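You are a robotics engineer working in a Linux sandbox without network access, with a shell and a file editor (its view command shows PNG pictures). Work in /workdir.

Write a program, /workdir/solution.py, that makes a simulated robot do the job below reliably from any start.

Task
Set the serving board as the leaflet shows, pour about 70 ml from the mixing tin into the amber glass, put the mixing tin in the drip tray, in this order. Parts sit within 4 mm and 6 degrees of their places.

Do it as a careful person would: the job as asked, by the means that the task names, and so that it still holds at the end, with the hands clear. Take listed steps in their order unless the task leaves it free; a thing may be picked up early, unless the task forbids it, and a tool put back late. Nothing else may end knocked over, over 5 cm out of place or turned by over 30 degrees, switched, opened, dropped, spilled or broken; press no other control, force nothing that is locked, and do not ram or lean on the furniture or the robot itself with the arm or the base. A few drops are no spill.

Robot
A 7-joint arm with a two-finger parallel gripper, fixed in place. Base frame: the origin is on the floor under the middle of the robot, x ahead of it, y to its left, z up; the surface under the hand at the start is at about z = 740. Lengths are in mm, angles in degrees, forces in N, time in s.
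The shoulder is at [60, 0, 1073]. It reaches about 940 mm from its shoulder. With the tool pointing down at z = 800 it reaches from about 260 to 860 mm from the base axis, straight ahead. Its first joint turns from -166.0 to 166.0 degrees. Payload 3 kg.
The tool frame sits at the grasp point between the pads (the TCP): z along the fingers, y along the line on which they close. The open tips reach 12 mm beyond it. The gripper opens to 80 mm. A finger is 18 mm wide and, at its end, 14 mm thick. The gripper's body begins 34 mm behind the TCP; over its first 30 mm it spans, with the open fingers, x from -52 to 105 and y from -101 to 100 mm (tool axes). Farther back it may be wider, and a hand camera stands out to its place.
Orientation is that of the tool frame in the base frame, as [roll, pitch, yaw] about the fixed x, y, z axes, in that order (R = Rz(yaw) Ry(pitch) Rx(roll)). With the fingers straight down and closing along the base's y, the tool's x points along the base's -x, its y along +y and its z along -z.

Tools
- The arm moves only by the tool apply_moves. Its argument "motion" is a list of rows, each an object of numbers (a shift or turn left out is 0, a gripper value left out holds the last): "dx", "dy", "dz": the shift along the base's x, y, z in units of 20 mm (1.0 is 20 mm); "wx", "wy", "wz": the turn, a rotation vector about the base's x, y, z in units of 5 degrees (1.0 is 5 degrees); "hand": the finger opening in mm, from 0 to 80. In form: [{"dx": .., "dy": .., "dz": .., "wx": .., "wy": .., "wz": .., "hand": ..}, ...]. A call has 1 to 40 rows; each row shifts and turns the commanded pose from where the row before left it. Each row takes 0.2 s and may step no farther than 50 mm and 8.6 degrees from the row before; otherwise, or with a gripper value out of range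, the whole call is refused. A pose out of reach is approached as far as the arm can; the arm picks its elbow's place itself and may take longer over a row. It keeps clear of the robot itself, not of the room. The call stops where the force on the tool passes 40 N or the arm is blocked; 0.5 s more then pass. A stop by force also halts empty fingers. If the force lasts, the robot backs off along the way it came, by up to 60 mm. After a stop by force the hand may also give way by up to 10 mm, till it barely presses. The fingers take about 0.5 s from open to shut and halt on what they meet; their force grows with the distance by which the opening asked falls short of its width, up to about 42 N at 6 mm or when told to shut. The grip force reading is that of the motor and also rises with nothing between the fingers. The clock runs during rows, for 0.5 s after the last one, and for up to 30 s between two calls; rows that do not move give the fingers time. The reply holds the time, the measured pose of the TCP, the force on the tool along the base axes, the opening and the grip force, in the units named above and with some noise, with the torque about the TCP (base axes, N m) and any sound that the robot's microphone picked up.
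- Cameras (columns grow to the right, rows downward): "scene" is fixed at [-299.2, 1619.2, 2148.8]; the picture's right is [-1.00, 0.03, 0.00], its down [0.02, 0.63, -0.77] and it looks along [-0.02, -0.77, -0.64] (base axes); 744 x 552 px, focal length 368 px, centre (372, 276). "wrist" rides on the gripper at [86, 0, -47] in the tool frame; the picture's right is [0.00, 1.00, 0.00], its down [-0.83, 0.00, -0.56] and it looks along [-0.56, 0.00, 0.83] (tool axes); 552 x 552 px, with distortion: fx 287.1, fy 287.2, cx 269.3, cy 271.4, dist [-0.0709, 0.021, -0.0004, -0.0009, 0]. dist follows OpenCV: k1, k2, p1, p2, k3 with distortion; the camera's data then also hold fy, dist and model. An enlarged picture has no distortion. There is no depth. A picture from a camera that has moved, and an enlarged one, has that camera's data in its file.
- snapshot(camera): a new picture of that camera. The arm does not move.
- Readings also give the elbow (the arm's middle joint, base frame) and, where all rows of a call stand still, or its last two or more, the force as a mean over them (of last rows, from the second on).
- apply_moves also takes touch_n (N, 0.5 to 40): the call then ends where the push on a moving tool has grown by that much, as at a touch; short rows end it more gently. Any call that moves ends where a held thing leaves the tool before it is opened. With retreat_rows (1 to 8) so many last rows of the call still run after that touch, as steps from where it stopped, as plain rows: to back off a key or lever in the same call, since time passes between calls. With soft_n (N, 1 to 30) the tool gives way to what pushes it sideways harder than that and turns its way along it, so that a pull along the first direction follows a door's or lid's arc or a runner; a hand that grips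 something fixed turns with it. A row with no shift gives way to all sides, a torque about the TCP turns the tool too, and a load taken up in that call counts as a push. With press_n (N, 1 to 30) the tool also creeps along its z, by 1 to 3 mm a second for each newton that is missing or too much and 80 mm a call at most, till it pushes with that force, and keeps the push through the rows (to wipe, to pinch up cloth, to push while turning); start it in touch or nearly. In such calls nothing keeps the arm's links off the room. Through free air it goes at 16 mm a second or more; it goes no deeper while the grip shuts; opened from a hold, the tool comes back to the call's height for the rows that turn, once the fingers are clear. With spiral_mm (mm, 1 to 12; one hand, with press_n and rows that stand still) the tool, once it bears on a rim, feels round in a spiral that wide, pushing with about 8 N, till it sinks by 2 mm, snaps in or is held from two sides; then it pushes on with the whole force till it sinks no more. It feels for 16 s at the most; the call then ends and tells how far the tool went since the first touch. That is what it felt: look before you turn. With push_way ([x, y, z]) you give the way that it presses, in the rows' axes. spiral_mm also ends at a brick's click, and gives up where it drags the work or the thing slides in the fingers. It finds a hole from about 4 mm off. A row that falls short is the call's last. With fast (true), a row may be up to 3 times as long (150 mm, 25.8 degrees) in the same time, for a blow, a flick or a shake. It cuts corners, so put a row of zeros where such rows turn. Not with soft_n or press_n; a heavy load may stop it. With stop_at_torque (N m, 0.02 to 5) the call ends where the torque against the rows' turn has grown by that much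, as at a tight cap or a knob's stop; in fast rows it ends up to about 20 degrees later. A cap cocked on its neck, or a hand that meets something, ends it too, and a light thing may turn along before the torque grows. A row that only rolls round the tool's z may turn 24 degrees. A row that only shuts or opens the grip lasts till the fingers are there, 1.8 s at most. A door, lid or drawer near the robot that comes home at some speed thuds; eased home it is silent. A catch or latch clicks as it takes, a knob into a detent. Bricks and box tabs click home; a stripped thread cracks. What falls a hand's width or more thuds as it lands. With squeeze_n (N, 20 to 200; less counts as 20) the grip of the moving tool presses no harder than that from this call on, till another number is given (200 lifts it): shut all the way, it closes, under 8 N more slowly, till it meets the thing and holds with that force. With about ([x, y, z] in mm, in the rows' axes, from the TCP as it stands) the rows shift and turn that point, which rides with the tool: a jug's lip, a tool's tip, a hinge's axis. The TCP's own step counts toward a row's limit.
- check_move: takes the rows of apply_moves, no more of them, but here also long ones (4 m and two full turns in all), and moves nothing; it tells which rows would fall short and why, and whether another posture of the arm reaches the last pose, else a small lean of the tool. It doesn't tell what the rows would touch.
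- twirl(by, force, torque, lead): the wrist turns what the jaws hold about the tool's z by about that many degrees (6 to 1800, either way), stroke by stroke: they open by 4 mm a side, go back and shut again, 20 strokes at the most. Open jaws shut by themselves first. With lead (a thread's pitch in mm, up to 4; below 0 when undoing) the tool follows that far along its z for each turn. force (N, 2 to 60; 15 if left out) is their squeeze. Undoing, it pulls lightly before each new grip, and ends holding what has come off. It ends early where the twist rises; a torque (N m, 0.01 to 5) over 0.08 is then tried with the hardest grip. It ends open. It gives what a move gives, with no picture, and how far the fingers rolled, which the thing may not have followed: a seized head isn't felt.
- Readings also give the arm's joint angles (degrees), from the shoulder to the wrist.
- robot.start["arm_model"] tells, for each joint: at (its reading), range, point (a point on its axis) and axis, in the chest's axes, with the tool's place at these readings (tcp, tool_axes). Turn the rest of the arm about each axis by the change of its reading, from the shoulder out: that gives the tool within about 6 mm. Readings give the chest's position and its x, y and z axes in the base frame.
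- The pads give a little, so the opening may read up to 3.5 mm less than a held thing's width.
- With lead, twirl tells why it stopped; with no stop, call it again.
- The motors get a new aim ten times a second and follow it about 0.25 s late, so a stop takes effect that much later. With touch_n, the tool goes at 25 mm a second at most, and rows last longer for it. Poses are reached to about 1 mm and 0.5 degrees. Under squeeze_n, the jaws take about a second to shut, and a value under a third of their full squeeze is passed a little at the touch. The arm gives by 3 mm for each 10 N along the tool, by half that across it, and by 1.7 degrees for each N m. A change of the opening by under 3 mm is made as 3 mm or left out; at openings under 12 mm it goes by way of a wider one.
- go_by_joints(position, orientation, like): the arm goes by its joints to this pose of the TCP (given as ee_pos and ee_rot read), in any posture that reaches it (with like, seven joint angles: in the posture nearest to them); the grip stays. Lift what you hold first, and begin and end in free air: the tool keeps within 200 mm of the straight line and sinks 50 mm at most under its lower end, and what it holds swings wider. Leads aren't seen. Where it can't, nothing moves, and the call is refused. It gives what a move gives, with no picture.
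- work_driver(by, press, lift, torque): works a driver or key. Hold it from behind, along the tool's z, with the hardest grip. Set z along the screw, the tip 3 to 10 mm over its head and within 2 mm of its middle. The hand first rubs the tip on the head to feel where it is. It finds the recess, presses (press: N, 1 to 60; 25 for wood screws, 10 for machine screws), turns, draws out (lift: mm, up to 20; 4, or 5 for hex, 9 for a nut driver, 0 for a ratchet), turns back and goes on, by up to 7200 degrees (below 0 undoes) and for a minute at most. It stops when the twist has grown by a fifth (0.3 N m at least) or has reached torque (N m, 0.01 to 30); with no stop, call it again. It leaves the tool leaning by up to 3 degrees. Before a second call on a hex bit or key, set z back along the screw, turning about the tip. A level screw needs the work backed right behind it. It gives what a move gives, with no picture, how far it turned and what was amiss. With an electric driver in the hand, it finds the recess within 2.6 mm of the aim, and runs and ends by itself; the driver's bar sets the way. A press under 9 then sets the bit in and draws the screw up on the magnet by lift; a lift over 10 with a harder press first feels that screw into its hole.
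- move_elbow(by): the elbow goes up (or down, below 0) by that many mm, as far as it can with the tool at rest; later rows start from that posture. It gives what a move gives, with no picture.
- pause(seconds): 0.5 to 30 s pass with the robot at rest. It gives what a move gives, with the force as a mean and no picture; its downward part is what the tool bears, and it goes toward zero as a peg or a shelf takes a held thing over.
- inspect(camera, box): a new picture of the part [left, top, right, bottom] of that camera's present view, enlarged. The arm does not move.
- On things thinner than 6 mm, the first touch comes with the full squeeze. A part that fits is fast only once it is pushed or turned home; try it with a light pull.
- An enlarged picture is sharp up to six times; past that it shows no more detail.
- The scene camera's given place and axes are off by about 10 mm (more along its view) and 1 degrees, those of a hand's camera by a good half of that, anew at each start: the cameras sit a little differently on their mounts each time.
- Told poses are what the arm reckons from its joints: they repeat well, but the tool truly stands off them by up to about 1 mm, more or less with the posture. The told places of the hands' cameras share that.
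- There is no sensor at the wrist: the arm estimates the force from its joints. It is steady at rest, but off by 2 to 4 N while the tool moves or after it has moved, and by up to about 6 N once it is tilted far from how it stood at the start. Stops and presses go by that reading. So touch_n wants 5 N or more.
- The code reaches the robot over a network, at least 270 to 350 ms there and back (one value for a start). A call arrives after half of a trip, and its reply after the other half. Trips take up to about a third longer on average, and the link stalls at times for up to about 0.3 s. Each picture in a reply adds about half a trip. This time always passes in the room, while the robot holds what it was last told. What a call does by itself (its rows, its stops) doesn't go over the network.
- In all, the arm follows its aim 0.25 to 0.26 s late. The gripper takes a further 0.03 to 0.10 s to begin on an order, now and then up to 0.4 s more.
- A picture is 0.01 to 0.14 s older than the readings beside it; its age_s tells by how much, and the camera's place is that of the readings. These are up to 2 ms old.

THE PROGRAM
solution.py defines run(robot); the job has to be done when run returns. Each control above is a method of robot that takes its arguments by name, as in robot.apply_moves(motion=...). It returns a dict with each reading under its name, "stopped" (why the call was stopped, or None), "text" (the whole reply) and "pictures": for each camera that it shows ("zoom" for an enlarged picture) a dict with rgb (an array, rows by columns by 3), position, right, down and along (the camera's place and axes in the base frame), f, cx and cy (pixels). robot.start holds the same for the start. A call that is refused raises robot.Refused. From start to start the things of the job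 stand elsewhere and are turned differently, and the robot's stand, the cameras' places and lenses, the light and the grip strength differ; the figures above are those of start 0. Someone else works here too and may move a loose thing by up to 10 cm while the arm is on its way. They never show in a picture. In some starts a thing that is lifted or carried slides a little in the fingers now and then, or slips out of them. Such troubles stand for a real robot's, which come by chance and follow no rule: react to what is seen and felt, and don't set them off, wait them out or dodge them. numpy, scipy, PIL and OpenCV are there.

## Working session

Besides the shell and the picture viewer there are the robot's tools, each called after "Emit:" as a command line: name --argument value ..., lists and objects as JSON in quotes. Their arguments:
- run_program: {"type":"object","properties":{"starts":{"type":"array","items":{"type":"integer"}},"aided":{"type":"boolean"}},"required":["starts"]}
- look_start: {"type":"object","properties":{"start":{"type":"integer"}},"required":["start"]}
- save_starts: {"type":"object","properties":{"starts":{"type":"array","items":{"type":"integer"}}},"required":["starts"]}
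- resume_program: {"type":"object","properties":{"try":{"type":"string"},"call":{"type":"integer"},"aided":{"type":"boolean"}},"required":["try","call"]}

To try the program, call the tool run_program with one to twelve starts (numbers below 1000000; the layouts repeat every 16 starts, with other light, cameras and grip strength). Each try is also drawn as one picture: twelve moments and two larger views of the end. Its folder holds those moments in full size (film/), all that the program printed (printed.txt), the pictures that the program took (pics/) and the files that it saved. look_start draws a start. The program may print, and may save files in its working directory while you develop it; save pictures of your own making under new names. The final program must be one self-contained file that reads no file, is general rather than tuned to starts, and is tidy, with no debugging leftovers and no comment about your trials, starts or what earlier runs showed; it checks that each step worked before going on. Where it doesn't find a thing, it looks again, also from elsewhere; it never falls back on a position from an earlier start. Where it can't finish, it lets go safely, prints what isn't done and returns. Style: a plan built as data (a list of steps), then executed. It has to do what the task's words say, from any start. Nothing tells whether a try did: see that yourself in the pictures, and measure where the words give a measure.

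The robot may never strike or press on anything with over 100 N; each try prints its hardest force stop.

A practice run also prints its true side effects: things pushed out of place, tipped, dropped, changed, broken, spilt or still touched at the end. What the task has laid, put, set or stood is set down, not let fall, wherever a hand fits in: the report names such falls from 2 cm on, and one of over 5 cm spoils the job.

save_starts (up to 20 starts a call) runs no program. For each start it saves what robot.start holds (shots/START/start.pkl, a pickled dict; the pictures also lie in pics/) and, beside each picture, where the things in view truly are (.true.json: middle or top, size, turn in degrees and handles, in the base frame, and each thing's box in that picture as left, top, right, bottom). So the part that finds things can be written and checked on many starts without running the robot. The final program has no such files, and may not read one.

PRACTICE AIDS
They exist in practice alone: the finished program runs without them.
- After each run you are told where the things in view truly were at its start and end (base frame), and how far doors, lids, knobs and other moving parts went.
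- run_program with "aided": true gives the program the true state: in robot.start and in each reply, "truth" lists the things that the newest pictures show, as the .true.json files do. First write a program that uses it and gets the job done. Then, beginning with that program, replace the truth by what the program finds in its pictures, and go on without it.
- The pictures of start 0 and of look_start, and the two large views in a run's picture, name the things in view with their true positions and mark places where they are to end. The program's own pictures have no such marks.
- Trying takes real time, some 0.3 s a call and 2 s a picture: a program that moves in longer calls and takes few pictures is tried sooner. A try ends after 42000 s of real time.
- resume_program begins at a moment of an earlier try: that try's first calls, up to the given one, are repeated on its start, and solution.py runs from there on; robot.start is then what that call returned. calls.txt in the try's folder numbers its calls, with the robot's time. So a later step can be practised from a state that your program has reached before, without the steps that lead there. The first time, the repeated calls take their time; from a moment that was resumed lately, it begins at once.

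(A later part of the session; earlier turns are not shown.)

View /workdir/dev/v.png

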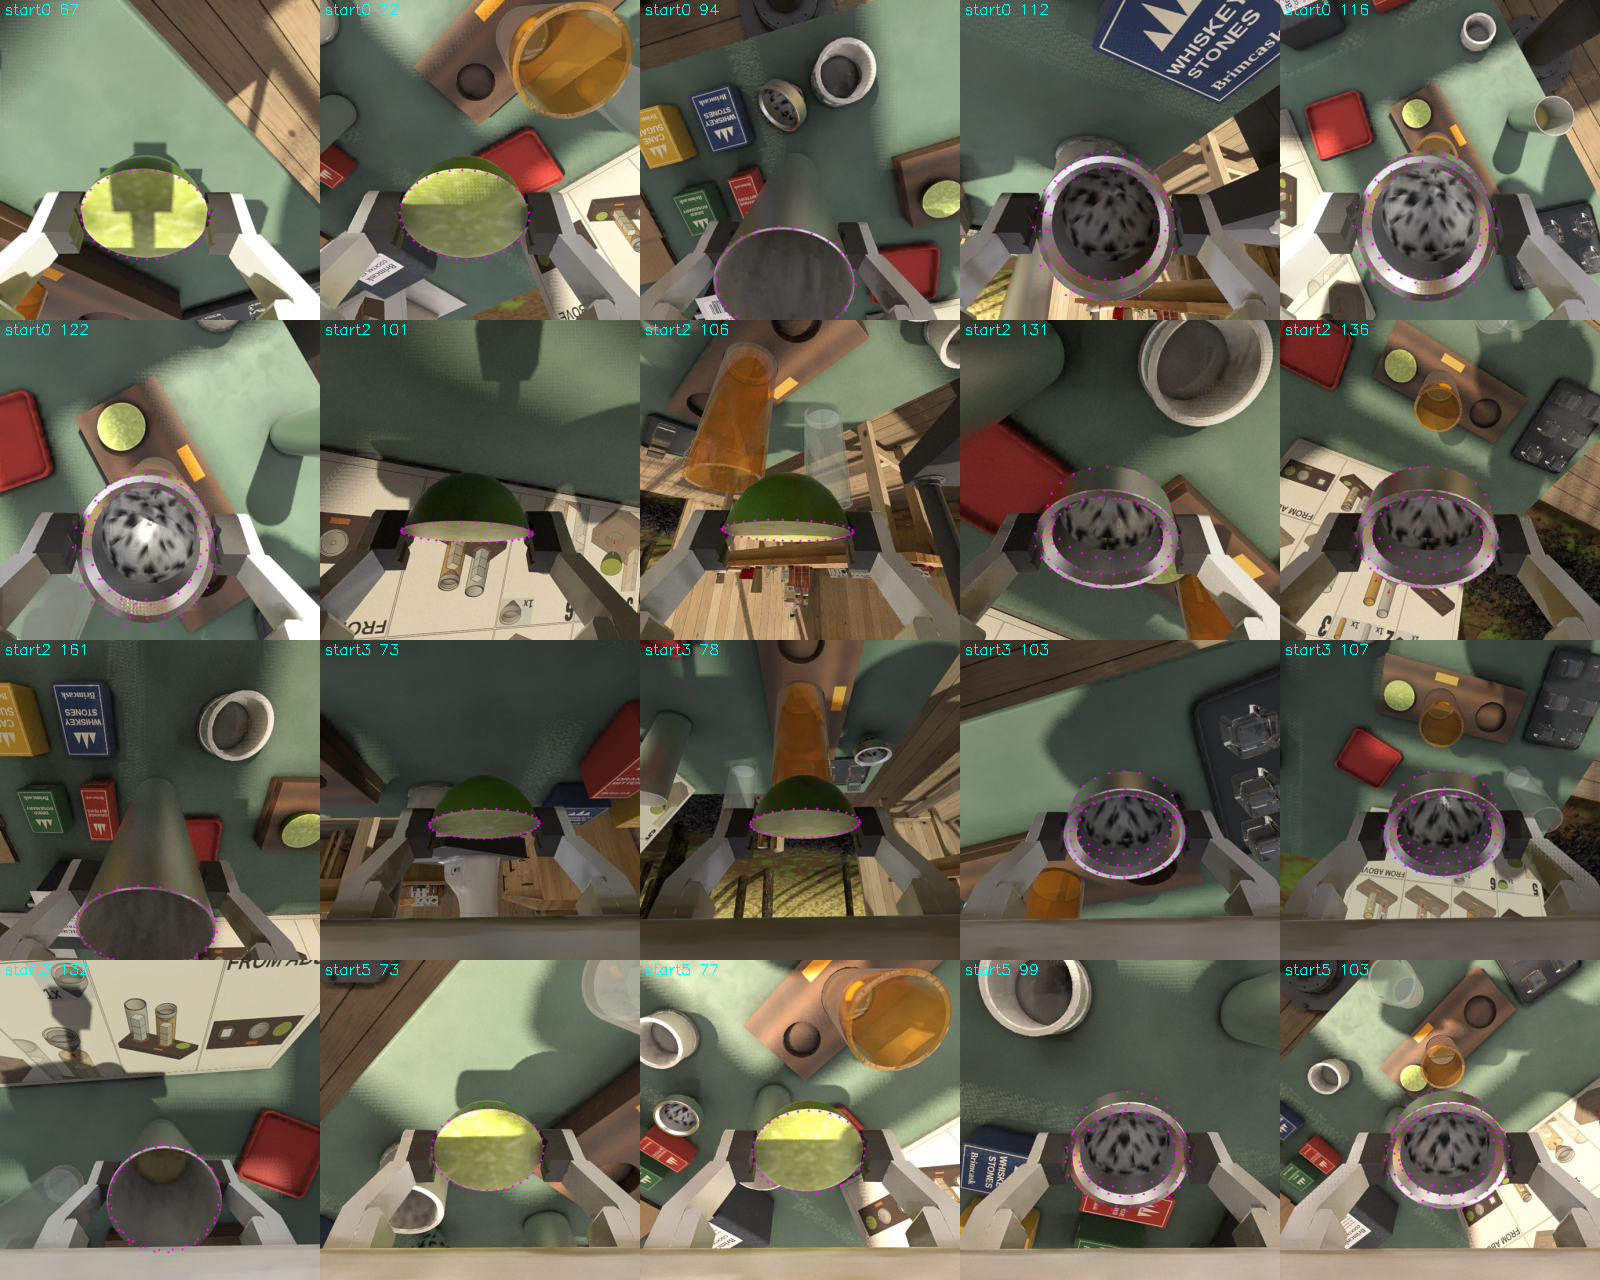

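```bash
cd /workdir && wc -l src/*.py && cat src/10_base.py src/20_arm.py
```

```text
   93 src/10_base.py
  225 src/20_arm.py
   94 src/30_room.py
  154 src/40_view.py
  225 src/50_find.py
   39 src/55_liquid.py
  252 src/60_scene.py
  418 src/70_skills.py
   80 src/80_plan.py
 1580 total
"""Sets the serving board, pours a measure from the mixing tin and puts the tin in the drip tray.

Lengths are in mm, angles in degrees and volumes in ml, all in the robot's base frame.
"""
import copy
import itertools
from dataclasses import dataclass, replace

import cv2
import numpy as np
from scipy.ndimage import gaussian_filter1d
from scipy.optimize import brentq, least_squares
from scipy.spatial.transform import Rotation

# ---------------------------------------------------------------------------------------------
# The parts
# ---------------------------------------------------------------------------------------------

TABLE = 740.0
BOARD_SIZE, BOARD_HEIGHT, RECESS_DEPTH = (260.0, 105.0), 24.0, 12.0
RECESSES = {"end recess": ((-80.0, 10.0), 29.8),
            "middle recess": ((20.0, 10.0), 29.8),
            "small recess": ((93.0, 10.0), 22.9)}
LABEL_AT, LABEL_SIZE = (20.0, -37.5), (40.0, 14.0)
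ICE_TRAY_SIZE, ICE_TRAY_HEIGHT = (125.0, 185.0), 9.0
DRIP_TRAY_SIZE, DRIP_TRAY_HEIGHT = (110.0, 110.0), 12.0
TRAY_FLOOR = 4.0
ICE, ICE_ROUNDING = 29.0, 2.5
# Round things are given by their radii and heights.
GLASS, GLASS_BORE, GLASS_HEIGHT, GLASS_FLOOR = 28.9, 25.85, 140.0, 12.0
TIN, TIN_FOOT, TIN_HEIGHT = 27.9, 24.0, 125.0
TIN_BORE, TIN_FOOT_BORE, TIN_DEPTH = 26.8, 22.8, 123.0
LIME, LIME_HEIGHT = 26.0, 23.0
STRAINER, STRAINER_HEIGHT, STRAINER_BAND = 29.1, 45.0, 14.5
REST, REST_BORE, REST_HEIGHT = 30.7, 26.0, 38.7

UP = np.array([0.0, 0.0, 1.0])


class Trouble(Exception):
    """A step cannot be carried on as planned."""


class Missing(Trouble):
    """A thing is not where it was thought to be."""


def level(azimuth):
    """Level unit vectors toward the given azimuths."""
    a = np.radians(azimuth)
    return np.stack([np.cos(a), np.sin(a), np.zeros_like(a)], -1)


def azimuth_of(vector):
    vector = np.asarray(vector)
    return np.degrees(np.arctan2(vector[..., 1], vector[..., 0]))


def wrap(angle, period=360.0):
    return (angle + period / 2) % period - period / 2


def apart(a, b):
    """Level distance between two points."""
    return float(np.hypot(a[0] - b[0], a[1] - b[1]))


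def at_height(point, z):
    return np.array([point[0], point[1], z], float)


def turned(yaw, tilt):
    """The axes of things that are turned by `yaw` and tilted that way by `tilt`."""
    yaw, tilt = np.broadcast_arrays(np.asarray(yaw, float), np.radians(tilt))
    ahead, cos, sin = level(yaw), np.cos(tilt)[..., None], np.sin(tilt)[..., None]
    return np.stack([ahead * cos - UP * sin, level(yaw + 90), ahead * sin + UP * cos], -2)


@dataclass
class Thing:
    """Where a thing is: the middle of its top face or rim, its turn and its tilt."""
    top: np.ndarray
    yaw: float = 0.0
    tilt: float = 0.0
    score: float = 0.0

    @property
    def row(self):
        return np.r_[self.top, self.yaw, self.tilt]

    def points(self, offsets):
        """Points given in the thing's own axes."""
        return self.top + np.asarray(offsets, float) @ turned(self.yaw, self.tilt)
# ---------------------------------------------------------------------------------------------
# The arm
# ---------------------------------------------------------------------------------------------

TIP, PAD_HALF_WIDTH = 12.0, 9.0
TRAVEL_HEIGHT = 1050.0
CAMERA_AT, CAMERA_LEAN = np.array([85.6, 0.1, -46.7]), 34.2
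CAMERA_AXES = Rotation.from_euler("zy", [90.0, -CAMERA_LEAN], degrees=True).as_matrix()
MAST, MAST_BERTH = np.array([-150.0, 180.0]), 150.0


def tool_axes(heading, lean, roll=0.0):
    """Tool frames. From pointing down with the camera toward `heading`, the tool leans that way
    by `lean`, and then rolls about the heading."""
    angles = np.stack(np.broadcast_arrays(heading, roll, np.negative(lean)), -1)
    turns = Rotation.from_euler("ZXY", angles.reshape(-1, 3), degrees=True).as_matrix()
    return turns.reshape(angles.shape + (3,)) * [1, -1, -1]


@dataclass
class Pose:
    point: np.ndarray
    heading: float
    lean: float
    roll: float = 0.0

    @property
    def axes(self):
        return tool_axes(self.heading, self.lean, self.roll)

    def shifted(self, by):
        return replace(self, point=self.point + by)

    def raised_to(self, z):
        return replace(self, point=at_height(self.point, z))


def columns_of(poses):
    return map(np.array, zip(*((p.point, p.heading, p.lean, p.roll) for p in poses)))


class Linkage:
    """The arm's joints, to tell beforehand how easily poses are reached."""

    def __init__(self, start):
        model = start["arm_model"]
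        chest, turn = np.array(start["chest position"]), np.array(start["chest axes"])
        self.zero, self.range = np.array(model["at"]), np.array(model["range"])
        self.points = chest + np.array(model["point"]) @ turn
        self.axes = np.array(model["axis"]) @ turn
        self.axes /= np.linalg.norm(self.axes, axis=1, keepdims=True)
        self.tcp = chest + np.array(model["tcp"]) @ turn
        self.tool = (np.array(model["tool_axes"]) @ turn).T
        self.shoulder = self.points[0]

    def bearing(self, point):
        return azimuth_of(point - self.shoulder)

    def unwound(self, point, heading):
        """The heading as a number on the stretch that the last joint can turn through."""
        middle = self.bearing(point) + 180 - self.range[6].mean()
        return middle + wrap(heading - middle)

    def forward(self, angles):
        turn, shift = np.tile(np.eye(3), (len(angles), 1, 1)), np.zeros((len(angles), 3))
        points, axes = [], []
        for point, axis, change in zip(self.points, self.axes, np.radians(angles - self.zero).T):
            points.append(turn @ point + shift)
            axes.append(turn @ axis)
            turn = turn @ Rotation.from_rotvec(change[:, None] * axis).as_matrix()
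            shift = points[-1] - turn @ point
        return turn @ self.tcp + shift, turn @ self.tool, np.stack(points, 1), np.stack(axes, 1)

    def at_reach(self, points, reach):
        """The points, brought to the given level distance from the shoulder."""
        outward = (points - self.shoulder) * [1, 1, 0]
        return points - outward + reach * level(azimuth_of(outward))

    def solve(self, points, headings, leans, rolls=0.0):
        """For each pose: the degrees left before a stop or a stretch, and points of the forearm."""
        bearing, near = self.bearing(points), self.at_reach(points, 550.0)
        angles = np.tile([0.0, 15.0, 0.0, 105.0, 0.0, 60.0, 0.0], (len(points), 1))
        angles[:, 0], angles[:, 6] = bearing, bearing + 180 - self.unwound(points, headings)
        for count in range(-2, 20):
            first, second = np.clip([count / 8, count / 6 - 1], 0, 1)
            goal = tool_axes(headings, first * leans, second * rolls)
            tcp, tool, joints, axes = self.forward(angles)
            twist = Rotation.from_matrix(goal @ tool.transpose(0, 2, 1)).as_rotvec()
            error = np.hstack([near + second * (points - near) - tcp, 300 * twist])
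            jacobian = np.concatenate([np.cross(axes, tcp[:, None] - joints), 300 * axes], 2)
            jacobian[:, 2] *= 0.3
            normal = jacobian.transpose(0, 2, 1) @ jacobian + 400 * np.eye(6)
            step = np.degrees(jacobian @ np.linalg.solve(normal, error[..., None]))[..., 0]
            step[:, 2] *= 0.3
            angles += step / np.maximum(1, abs(step).max(1, keepdims=True) / 25)
            angles[:, 3] = np.maximum(angles[:, 3], 33)
        shares = np.linspace(0, 1, 7)[:, None]
        forearm = joints[:, 4, None] + shares * (joints[:, 3] - joints[:, 4])[:, None]
        from_mast = np.linalg.norm(forearm[..., :2] - MAST, axis=2).min(1) - MAST_BERTH
        to_stops = np.minimum(angles - self.range[:, 0], self.range[:, 1] - angles).min(1)
        ease = np.min([to_stops, angles[:, 3] - 36, angles[:, 5], from_mast / 2], 0)
        return np.where(np.linalg.norm(error, axis=1) < 3, ease, -90), forearm

    def ease(self, poses):
        """The least ease of reach among the poses."""
        return self.solve(*columns_of(poses))[0].min()


class Arm:
    """Moves the tool along straight, eased lines and keeps the latest readings."""

    def __init__(self, robot):
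        self.robot, self.linkage, self.reading = robot, Linkage(robot.start), robot.start
        self.aim = self.measured()

    def measured(self):
        turn = Rotation.from_euler("xyz", self.reading["ee_rot"], degrees=True)
        return np.array(self.reading["ee_pos"], float), turn.as_matrix()

    def as_pose(self, point, axes):
        heading, roll, lean = Rotation.from_matrix(axes * [1, -1, -1]).as_euler("ZXY", True)
        return Pose(point, heading, -lean, roll)

    @property
    def pose(self):
        return self.as_pose(*self.aim)

    @property
    def point(self):
        return self.measured()[0]

    @property
    def opening(self):
        return self.reading["opening"]

    def line(self, start, goal, speed, spin):
        turn = self.linkage.unwound(goal.point, goal.heading)
        turn -= self.linkage.unwound(start.point, start.heading)
        way, tip, roll = goal.point - start.point, goal.lean - start.lean, goal.roll - start.roll
        seconds = max(np.linalg.norm(way) / speed, np.linalg.norm([turn, tip, roll]) / spin)
        count = max(1, int(np.ceil(seconds * 5 * np.pi / 2)))
        shares = (1 - np.cos(np.pi * np.arange(1, count + 1) / count)) / 2
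        return [Pose(start.point + s * way, start.heading + s * turn, start.lean + s * tip,
                     start.roll + s * roll) for s in shares]

    def follow(self, poses, **options):
        """Runs through the poses, one row each. Returns why it stopped early, or None."""
        for first in range(0, len(poses), 40):
            rows, (point, axes) = [], self.aim
            for pose in poses[first:first + 40]:
                turn = Rotation.from_matrix(pose.axes @ axes.T).as_rotvec(degrees=True)
                values = np.r_[(pose.point - point) / 20, turn / 5].tolist()
                rows.append(dict(zip(("dx", "dy", "dz", "wx", "wy", "wz"), values)))
                point, axes = pose.point, pose.axes
            self.reading = self.robot.apply_moves(motion=rows, **options)
            self.aim = point, axes
            if self.reading["stopped"] or np.linalg.norm(self.point - point) > 5:
                self.aim = self.measured()
                return self.reading["stopped"] or "the arm fell short"
        return None

    def path(self, stops, speed, spin):
        return [pose for leg in zip(stops, stops[1:]) for pose in self.line(*leg, speed, spin)]

    def move(self, *goals, speed=230.0, spin=40.0):
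        """Moves through free air, by way of each of the goals."""
        stopped = self.follow(self.path([self.pose, *goals], speed, spin))
        if stopped:
            raise Trouble(f"a move ended early ({stopped})")

    def route(self, start, goal):
        """Stops for going up, across and down to the goal, so that the hand turns where it has
        room to. Gives the ease of reach along them too."""
        start, end = (p.raised_to(max(TRAVEL_HEIGHT, p.point[2])) for p in (start, goal))
        wanted = min(12.0, self.linkage.ease([start, end]) - 3)
        routes = [[]]
        for reach in (600.0, 520.0):
            first, last = (replace(p, point=self.linkage.at_reach(p.point, reach))
                           for p in (start, end))
            upright = [replace(p, lean=min(start.lean, goal.lean, key=abs)) for p in (first, last)]
            routes += [[first, last], [*upright, last], [first, *upright]]
        eases = []
        for stops in routes:
            eases.append(self.linkage.ease(self.path([start, *stops, end], 400.0, 70.0)))
            if eases[-1] >= wanted:
                break
        return [start, *routes[int(np.argmax(eases))], end, goal], max(eases)

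    def travel(self, goal, **pace):
        """Goes over everything to the goal, and brings the elbow back up if it has strayed."""
        self.move(*self.route(self.pose, goal)[0], **pace)
        if abs(self.reading["joint angles"][2]) > 15:
            self.reading = self.robot.move_elbow(by=200.0)

    def settle(self, goal):
        """Takes out what the arm lags behind its aim."""
        self.move(goal)
        for _ in range(2):
            miss = goal.point - self.point
            if np.hypot(*miss[:2]) < 0.35:
                break
            self.follow([self.pose.shifted(miss)])

    def feel_to(self, goal, step=4.0):
        """Goes straight to the goal's point. Tells whether it touched something on the way."""
        here, way = self.pose, goal.point - self.pose.point
        shares = np.linspace(0, 1, 2 + int(np.linalg.norm(way) / step))[1:]
        return self.follow([here.shifted(s * way) for s in shares], touch_n=6.0) is not None

    def feel_down(self, z, step=4.0):
        return self.feel_to(self.pose.raised_to(z), step)

    def press_down(self, force, spiral, seconds=1.0):
        rows = [{"dz": 0.0}] * int(seconds * 5)
        self.reading = self.robot.apply_moves(motion=rows, press_n=force, spiral_mm=spiral,
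                                              push_way=[0.0, 0.0, -1.0])
        self.aim = self.measured()

    def grip(self, opening, **options):
        self.reading = self.robot.apply_moves(motion=[{"hand": float(opening)}], **options)

    def wait(self, seconds):
        self.reading = self.robot.pause(seconds=seconds)
```

```bash
cd /workdir && cat src/30_room.py src/40_view.py
```

```text
# ---------------------------------------------------------------------------------------------
# Room for the hand
# ---------------------------------------------------------------------------------------------

def box_skin(xs, ys, zs, pitch=14.0):
    """Points over the surface of a box."""
    ticks = [np.linspace(a, b, int(np.ceil((b - a) / pitch)) + 1) for a, b in (xs, ys, zs)]
    grid = np.stack(np.meshgrid(*ticks), -1).reshape(-1, 3)
    return grid[((grid == grid.min(0)) | (grid == grid.max(0))).any(1)]


HAND_SKIN = np.vstack([box_skin((-22, 22), (-103, 103), (-60, -34)),
                       box_skin((-27, 27), (-104, 104), (-111, -70), 28.0),
                       box_skin((-53, -30), (-17, 17), (-84, -47)),
                       box_skin((79, 108), (-14, 14), (-85, -52)),
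                       box_skin((30, 79), (-6, 6), (-98, -72), 26.0),
                       box_skin((-38, 38), (-90, -44), (-150, -113), 26.0)])


def finger_skin(opening):
    half = opening / 2
    one = np.vstack([box_skin((-9, 9), (half, half + 15), (-6, TIP), 9.0),
                     box_skin((-11, 11), (half + 10, half + 27), (-34, -18))])
    return np.vstack([one, one * [1, -1, 1]])


def hand_bodies(opening):
    """The parts of the hand that its camera sees, as convex bodies."""
    half = opening / 2
    pad = box_skin((-10, 10), (half - 1, half + 16), (-7, TIP + 1))
    link = np.vstack([box_skin((-10, 10), (half + 6, half + 18), (-8, 4)),
                      box_skin((-12, 12), (half + 14, half + 34), (-36, -30))])
    root = box_skin((-12, 12), (half + 2, half + 30), (-36, -26))
    fingers = [part * [1, side, 1] for part in (pad, link, root) for side in (1, -1)]
    return fingers + [box_skin((-22, 22), (-104, 104), (-60, -33), 60.0)]


class HeightMap:
    """How high the table is built over, on a level grid."""
    CELL, HALF = 2.0, 620.0

    def __init__(self, middle):
        self.corner, self.size = np.array(middle[:2]) - self.HALF, int(2 * self.HALF / self.CELL)
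        self.heights = np.zeros((self.size, self.size), np.float32)

    def cells(self, points):
        cells = np.rint((np.asarray(points)[..., :2] - self.corner) / self.CELL)
        return np.clip(cells, 0, self.size - 1).astype(np.int32)

    def points(self):
        x, y = np.meshgrid(*(start + self.CELL * np.arange(self.size) for start in self.corner))
        return np.stack([x, y, np.full_like(x, TABLE)], -1)

    def covered(self, outline):
        mask = np.zeros(self.heights.shape, np.uint8)
        return cv2.fillConvexPoly(mask, cv2.convexHull(self.cells(outline)), 1) > 0

    def distance_to(self, mask):
        return cv2.distanceTransform((~mask).astype(np.uint8), cv2.DIST_L2, 5) * self.CELL

    def build(self, mask, z):
        self.heights = np.where(mask, np.maximum(self.heights, z), self.heights)

    def clearance(self, points):
        """The distance from each point to the nearest thing on the table; below zero inside."""
        cells = self.cells(points)
        index, nearest = cells[..., 1] * self.size + cells[..., 0], np.float32(200.0)
        z = points[..., 2].astype(np.float32)
        for top in np.unique(self.heights)[1:]:
            built = self.heights >= top
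            beside, above = (self.distance_to(built) - self.distance_to(~built)).flat[index], z - top
            outside = np.hypot(np.maximum(beside, 0), np.maximum(above, 0))
            nearest = np.minimum(nearest, outside + np.minimum(np.maximum(beside, above), 0))
        return nearest


def rate_poses(linkage, room, poses, opening, load=np.zeros((0, 3))):
    """Rates poses that are come to from above, by free room and by ease of reach.

    The rating is below zero where a pose is unfit. `load` holds points of a thing in the hand.
    """
    points, *angles = columns_of(poses)
    ease, forearm = linkage.solve(points, *angles)
    lifted = np.c_[points[:, :2], np.maximum(points[:, 2], TRAVEL_HEIGHT)]
    ease = np.minimum(ease, linkage.solve(lifted, *angles[:2])[0])
    axes = tool_axes(*angles).transpose(0, 2, 1)
    skin = points[:, None] + np.vstack([HAND_SKIN, load, finger_skin(opening)]) @ axes
    wrist = points[:, None] + np.outer([-140, -180, -220, -260], UP) @ axes
    radii = np.r_[np.zeros(skin.shape[1]), np.full(4, 50.0), np.full(7, 80.0)]
    free = (room.clearance(np.concatenate([skin, wrist, forearm], 1)) - radii).min(1)
    free = np.minimum(free, skin[:, :len(HAND_SKIN), 2].min(1) - TABLE - DRIP_TRAY_HEIGHT)
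    rating = np.minimum(free - 2, 1.5 * (ease - 2))
    return np.minimum(rating, 14) + 0.15 * np.clip(rating - 14, 0, 40)


# ---------------------------------------------------------------------------------------------
# Pictures
# ---------------------------------------------------------------------------------------------

class View:
    """A picture from the hand's camera, freed of distortion.

    `hiding` holds the corners of convex bodies that ride with the hand and block the view.
    """

    def __init__(self, picture, hiding, mount):
        told = np.array([[picture["f"], 0, picture["cx"] - 0.5],
                         [0, picture.get("fy", picture["f"]), picture["cy"] - 0.5], [0, 0, 1]])
        self.f, self.centre, self.rgb = float(picture["f"]), told[:2, 2], picture["rgb"]
        if "dist" in picture:
            ideal = told.copy()
            ideal[1, 1] = self.f
            maps = cv2.initUndistortRectifyMap(told, np.array(picture["dist"]), None, ideal,
                                               self.rgb.shape[1::-1], cv2.CV_32FC1)
            self.rgb = cv2.remap(self.rgb, *maps, cv2.INTER_CUBIC, None, cv2.BORDER_REPLICATE)
        axes = np.array([picture["right"], picture["down"], picture["along"]]).T
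        self.told = np.array(picture["position"], float), Rotation.from_matrix(axes).as_matrix()
        self.hiding, self.fields = hiding, {}
        self.logs = np.log(self.rgb.astype(np.float32) + 12)
        soft = cv2.GaussianBlur(self.logs, (0, 0), 1.0)
        self.hue = soft[..., :2] - soft[..., 1:]
        self.remount(mount)

    def placed(self, mount):
        """The camera's place and axes, if it sits off its told place by this shift and turn."""
        eye, axes = self.told
        return eye + axes @ mount[:3], axes @ Rotation.from_rotvec(mount[3:], True).as_matrix()

    def remount(self, mount):
        self.eye, self.axes = self.placed(mount)
        clear = np.zeros(self.rgb.shape[:2], np.uint8)
        clear[3:-3, 3:-3] = 1
        for corners in self.hiding:
            cv2.fillConvexPoly(clear, cv2.convexHull(self.pixels(corners).astype(np.int32)), 0)
        self.clear = cv2.erode(clear, np.ones((5, 5), np.uint8)).astype(np.float32)

    def local(self, points):
        return (points - self.eye).astype(np.float32) @ self.axes.astype(np.float32)

    def pixels(self, points):
        local = self.local(points)
        return local[..., :2] * (self.f / np.maximum(local[..., 2:], 5)) + self.centre

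    def rays(self, pixels):
        return np.c_[(pixels - self.centre) / self.f, np.ones(len(pixels))]

    @staticmethod
    def sample(layer, pixels):
        """What a layer of the picture holds at these pixels, and zero outside it."""
        flat = pixels.reshape(-1, 2).astype(np.float32)
        rows = np.resize(flat, (len(flat) // 1024 + 1, 1024, 2))
        values = cv2.remap(layer, rows, None, cv2.INTER_LINEAR).reshape(-1, *layer.shape[2:])
        return values[:len(flat)].reshape(pixels.shape[:-1] + layer.shape[2:])

    def edges(self, blur):
        """How plainly an edge runs through each pixel, as a vector at twice its normal's angle."""
        blur = max(0.8, 2 ** (round(2 * np.log2(blur)) / 2))
        if blur not in self.fields:
            soft = cv2.GaussianBlur(self.logs, (0, 0), max(0.6, 0.4 * blur))
            gy, gx = np.gradient(soft, axis=(0, 1))
            tensor = np.stack([gx * gx - gy * gy, 2 * gx * gy, gx * gx + gy * gy], -1).sum(2)
            tensor = cv2.GaussianBlur(tensor, (0, 0), 0.8 * blur)
            energy = tensor[..., 2]
            usual = 2 * np.percentile(energy, 25) + 0.2 * cv2.GaussianBlur(energy, (0, 0), 2 * blur)
            self.fields[blur] = tensor[..., :2] / (0.8 * energy + usual + 1e-7)[..., None]
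        return self.fields[blur]

    def edge_along(self, points, tangents, blur):
        """How well edges run along the tangents, within `blur` mm, and whether the points show."""
        local, way = self.local(points), tangents @ self.axes.astype(np.float32)
        blur = blur * self.f / np.linalg.norm(local[len(local) // 2, 0])
        slope = local[..., :2] / np.maximum(local[..., 2:], 5)
        pixels, way = slope * self.f + self.centre, way[..., :2] - slope * way[..., 2:]
        field = self.sample(self.edges(blur), pixels)
        dx, dy = way[..., 0], way[..., 1]
        along = (field[..., 0] * (dy * dy - dx * dx) - field[..., 1] * 2 * dx * dy)
        return along / (dx * dx + dy * dy + 1e-9), self.sample(self.clear, pixels)

    def like(self, points, hue):
        """How like the given hue the picture is at the points, and whether they show."""
        if hue not in self.fields:
            middle, spread = np.array(hue, np.float32).reshape(2, 2)
            like = 1 / (1 + (((self.hue - middle) / spread) ** 2).sum(2) ** 2)
            burnt_out = (self.rgb[..., 1] > 248) & (middle[1] > 0.3)
            self.fields[hue] = np.maximum(like, np.float32(0.7) * burnt_out)
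        pixels = self.pixels(points)
        return self.sample(self.fields[hue], pixels), self.sample(self.clear, pixels)


# The edges of a wide open pad that the camera sees: both ends, and the way out of the pad.
PAD_EDGES = np.array([[(7.8, 42.5, 10.65), (7.8, 47.5, 10.65), (0, 0, 1)],
                      [(7.8, 49.7, 7.6), (7.8, 49.7, -3.4), (0, 1, 0)],
                      [(6.0, 47.9, -5.35), (-6.0, 47.9, -5.35), (0, 1, 0)],
                      [(-7.9, 46.5, -5.35), (-7.9, 41.5, -5.35), (-1, 0, 0)]])


def shift_by_pads(views, mount):
    """The camera's shift at which the dark pads lie where they belong."""
    grey = cv2.GaussianBlur(np.mean([view.logs.mean(2) for view in views], 0), (0, 0), 0.8)
    first, last, out = np.vstack([PAD_EDGES, PAD_EDGES * [1, -1, 1]]).transpose(1, 0, 2)
    pairs = np.linspace(first, last, 6) + np.multiply.outer([-0.3, 0.3], out[None])
    pairs = (pairs.reshape(2, -1, 3) - CAMERA_AT) @ CAMERA_AXES
    shift, turn = mount[:3], Rotation.from_rotvec(mount[3:], degrees=True).as_matrix()
    for step in (0.4, 0.05):
        shifts = shift + step * np.array(list(itertools.product(range(-9, 10), repeat=3)))
        local = (pairs[:, None] - shifts[:, None]) @ turn
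        dark, light = View.sample(grey, local[..., :2] / local[..., 2:] * views[0].f + views[0].centre)
        shift = shifts[(light - dark).sum(1).argmax()]
    return shift


def fit_mount(views):
    """How the camera sits off its told place, from the marks that the views have in common and
    from the open fingers."""
    sift, marks = cv2.SIFT_create(2000, contrastThreshold=0.02, enable_precise_upscale=True), []
    for view in views:
        grey = cv2.cvtColor(view.rgb, cv2.COLOR_RGB2GRAY)
        spots, looks = sift.detectAndCompute(grey, view.clear.astype(np.uint8))
        if len(spots) > 20:
            marks.append((view, view.rays(np.array([spot.pt for spot in spots])), looks))
    pairs = []
    for (one, rays, looks), (other, other_rays, other_looks) in itertools.combinations(marks, 2):
        same = np.array([(best.queryIdx, best.trainIdx)
                         for best, rival in cv2.BFMatcher().knnMatch(looks, other_looks, k=2)
                         if best.distance < 0.75 * rival.distance])
        if len(same) >= 10:
            pairs.append((one, other, rays[same[:, 0]], other_rays[same[:, 1]]))
    if len(pairs) < 4:
        raise Trouble("the pictures have too little in common to set the camera by")

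    def misses(mount):
        result = []
        for one, other, rays, other_rays in pairs:
            (eye, axes), (other_eye, other_axes) = one.placed(mount), other.placed(mount)
            lines = np.cross(other_eye - eye, other_rays @ other_axes.T) @ axes
            other_lines = np.cross(other_eye - eye, rays @ axes.T) @ other_axes
            slope = np.linalg.norm(np.c_[lines[:, :2], other_lines[:, :2]], axis=1)
            result.append(one.f * (lines * rays).sum(1) / slope)
        return np.concatenate(result)

    mount = np.zeros(6)
    for scale in (4.0, 1.5, 0.5):
        mount = least_squares(misses, mount, loss="cauchy", f_scale=scale).x
    for _ in range(2):
        mount[:3] = shift_by_pads(views, mount)
        mount[3:] = least_squares(lambda turn: misses(np.r_[mount[:3], turn]), mount[3:],
                                  loss="cauchy", f_scale=0.5).x
    return mount
```

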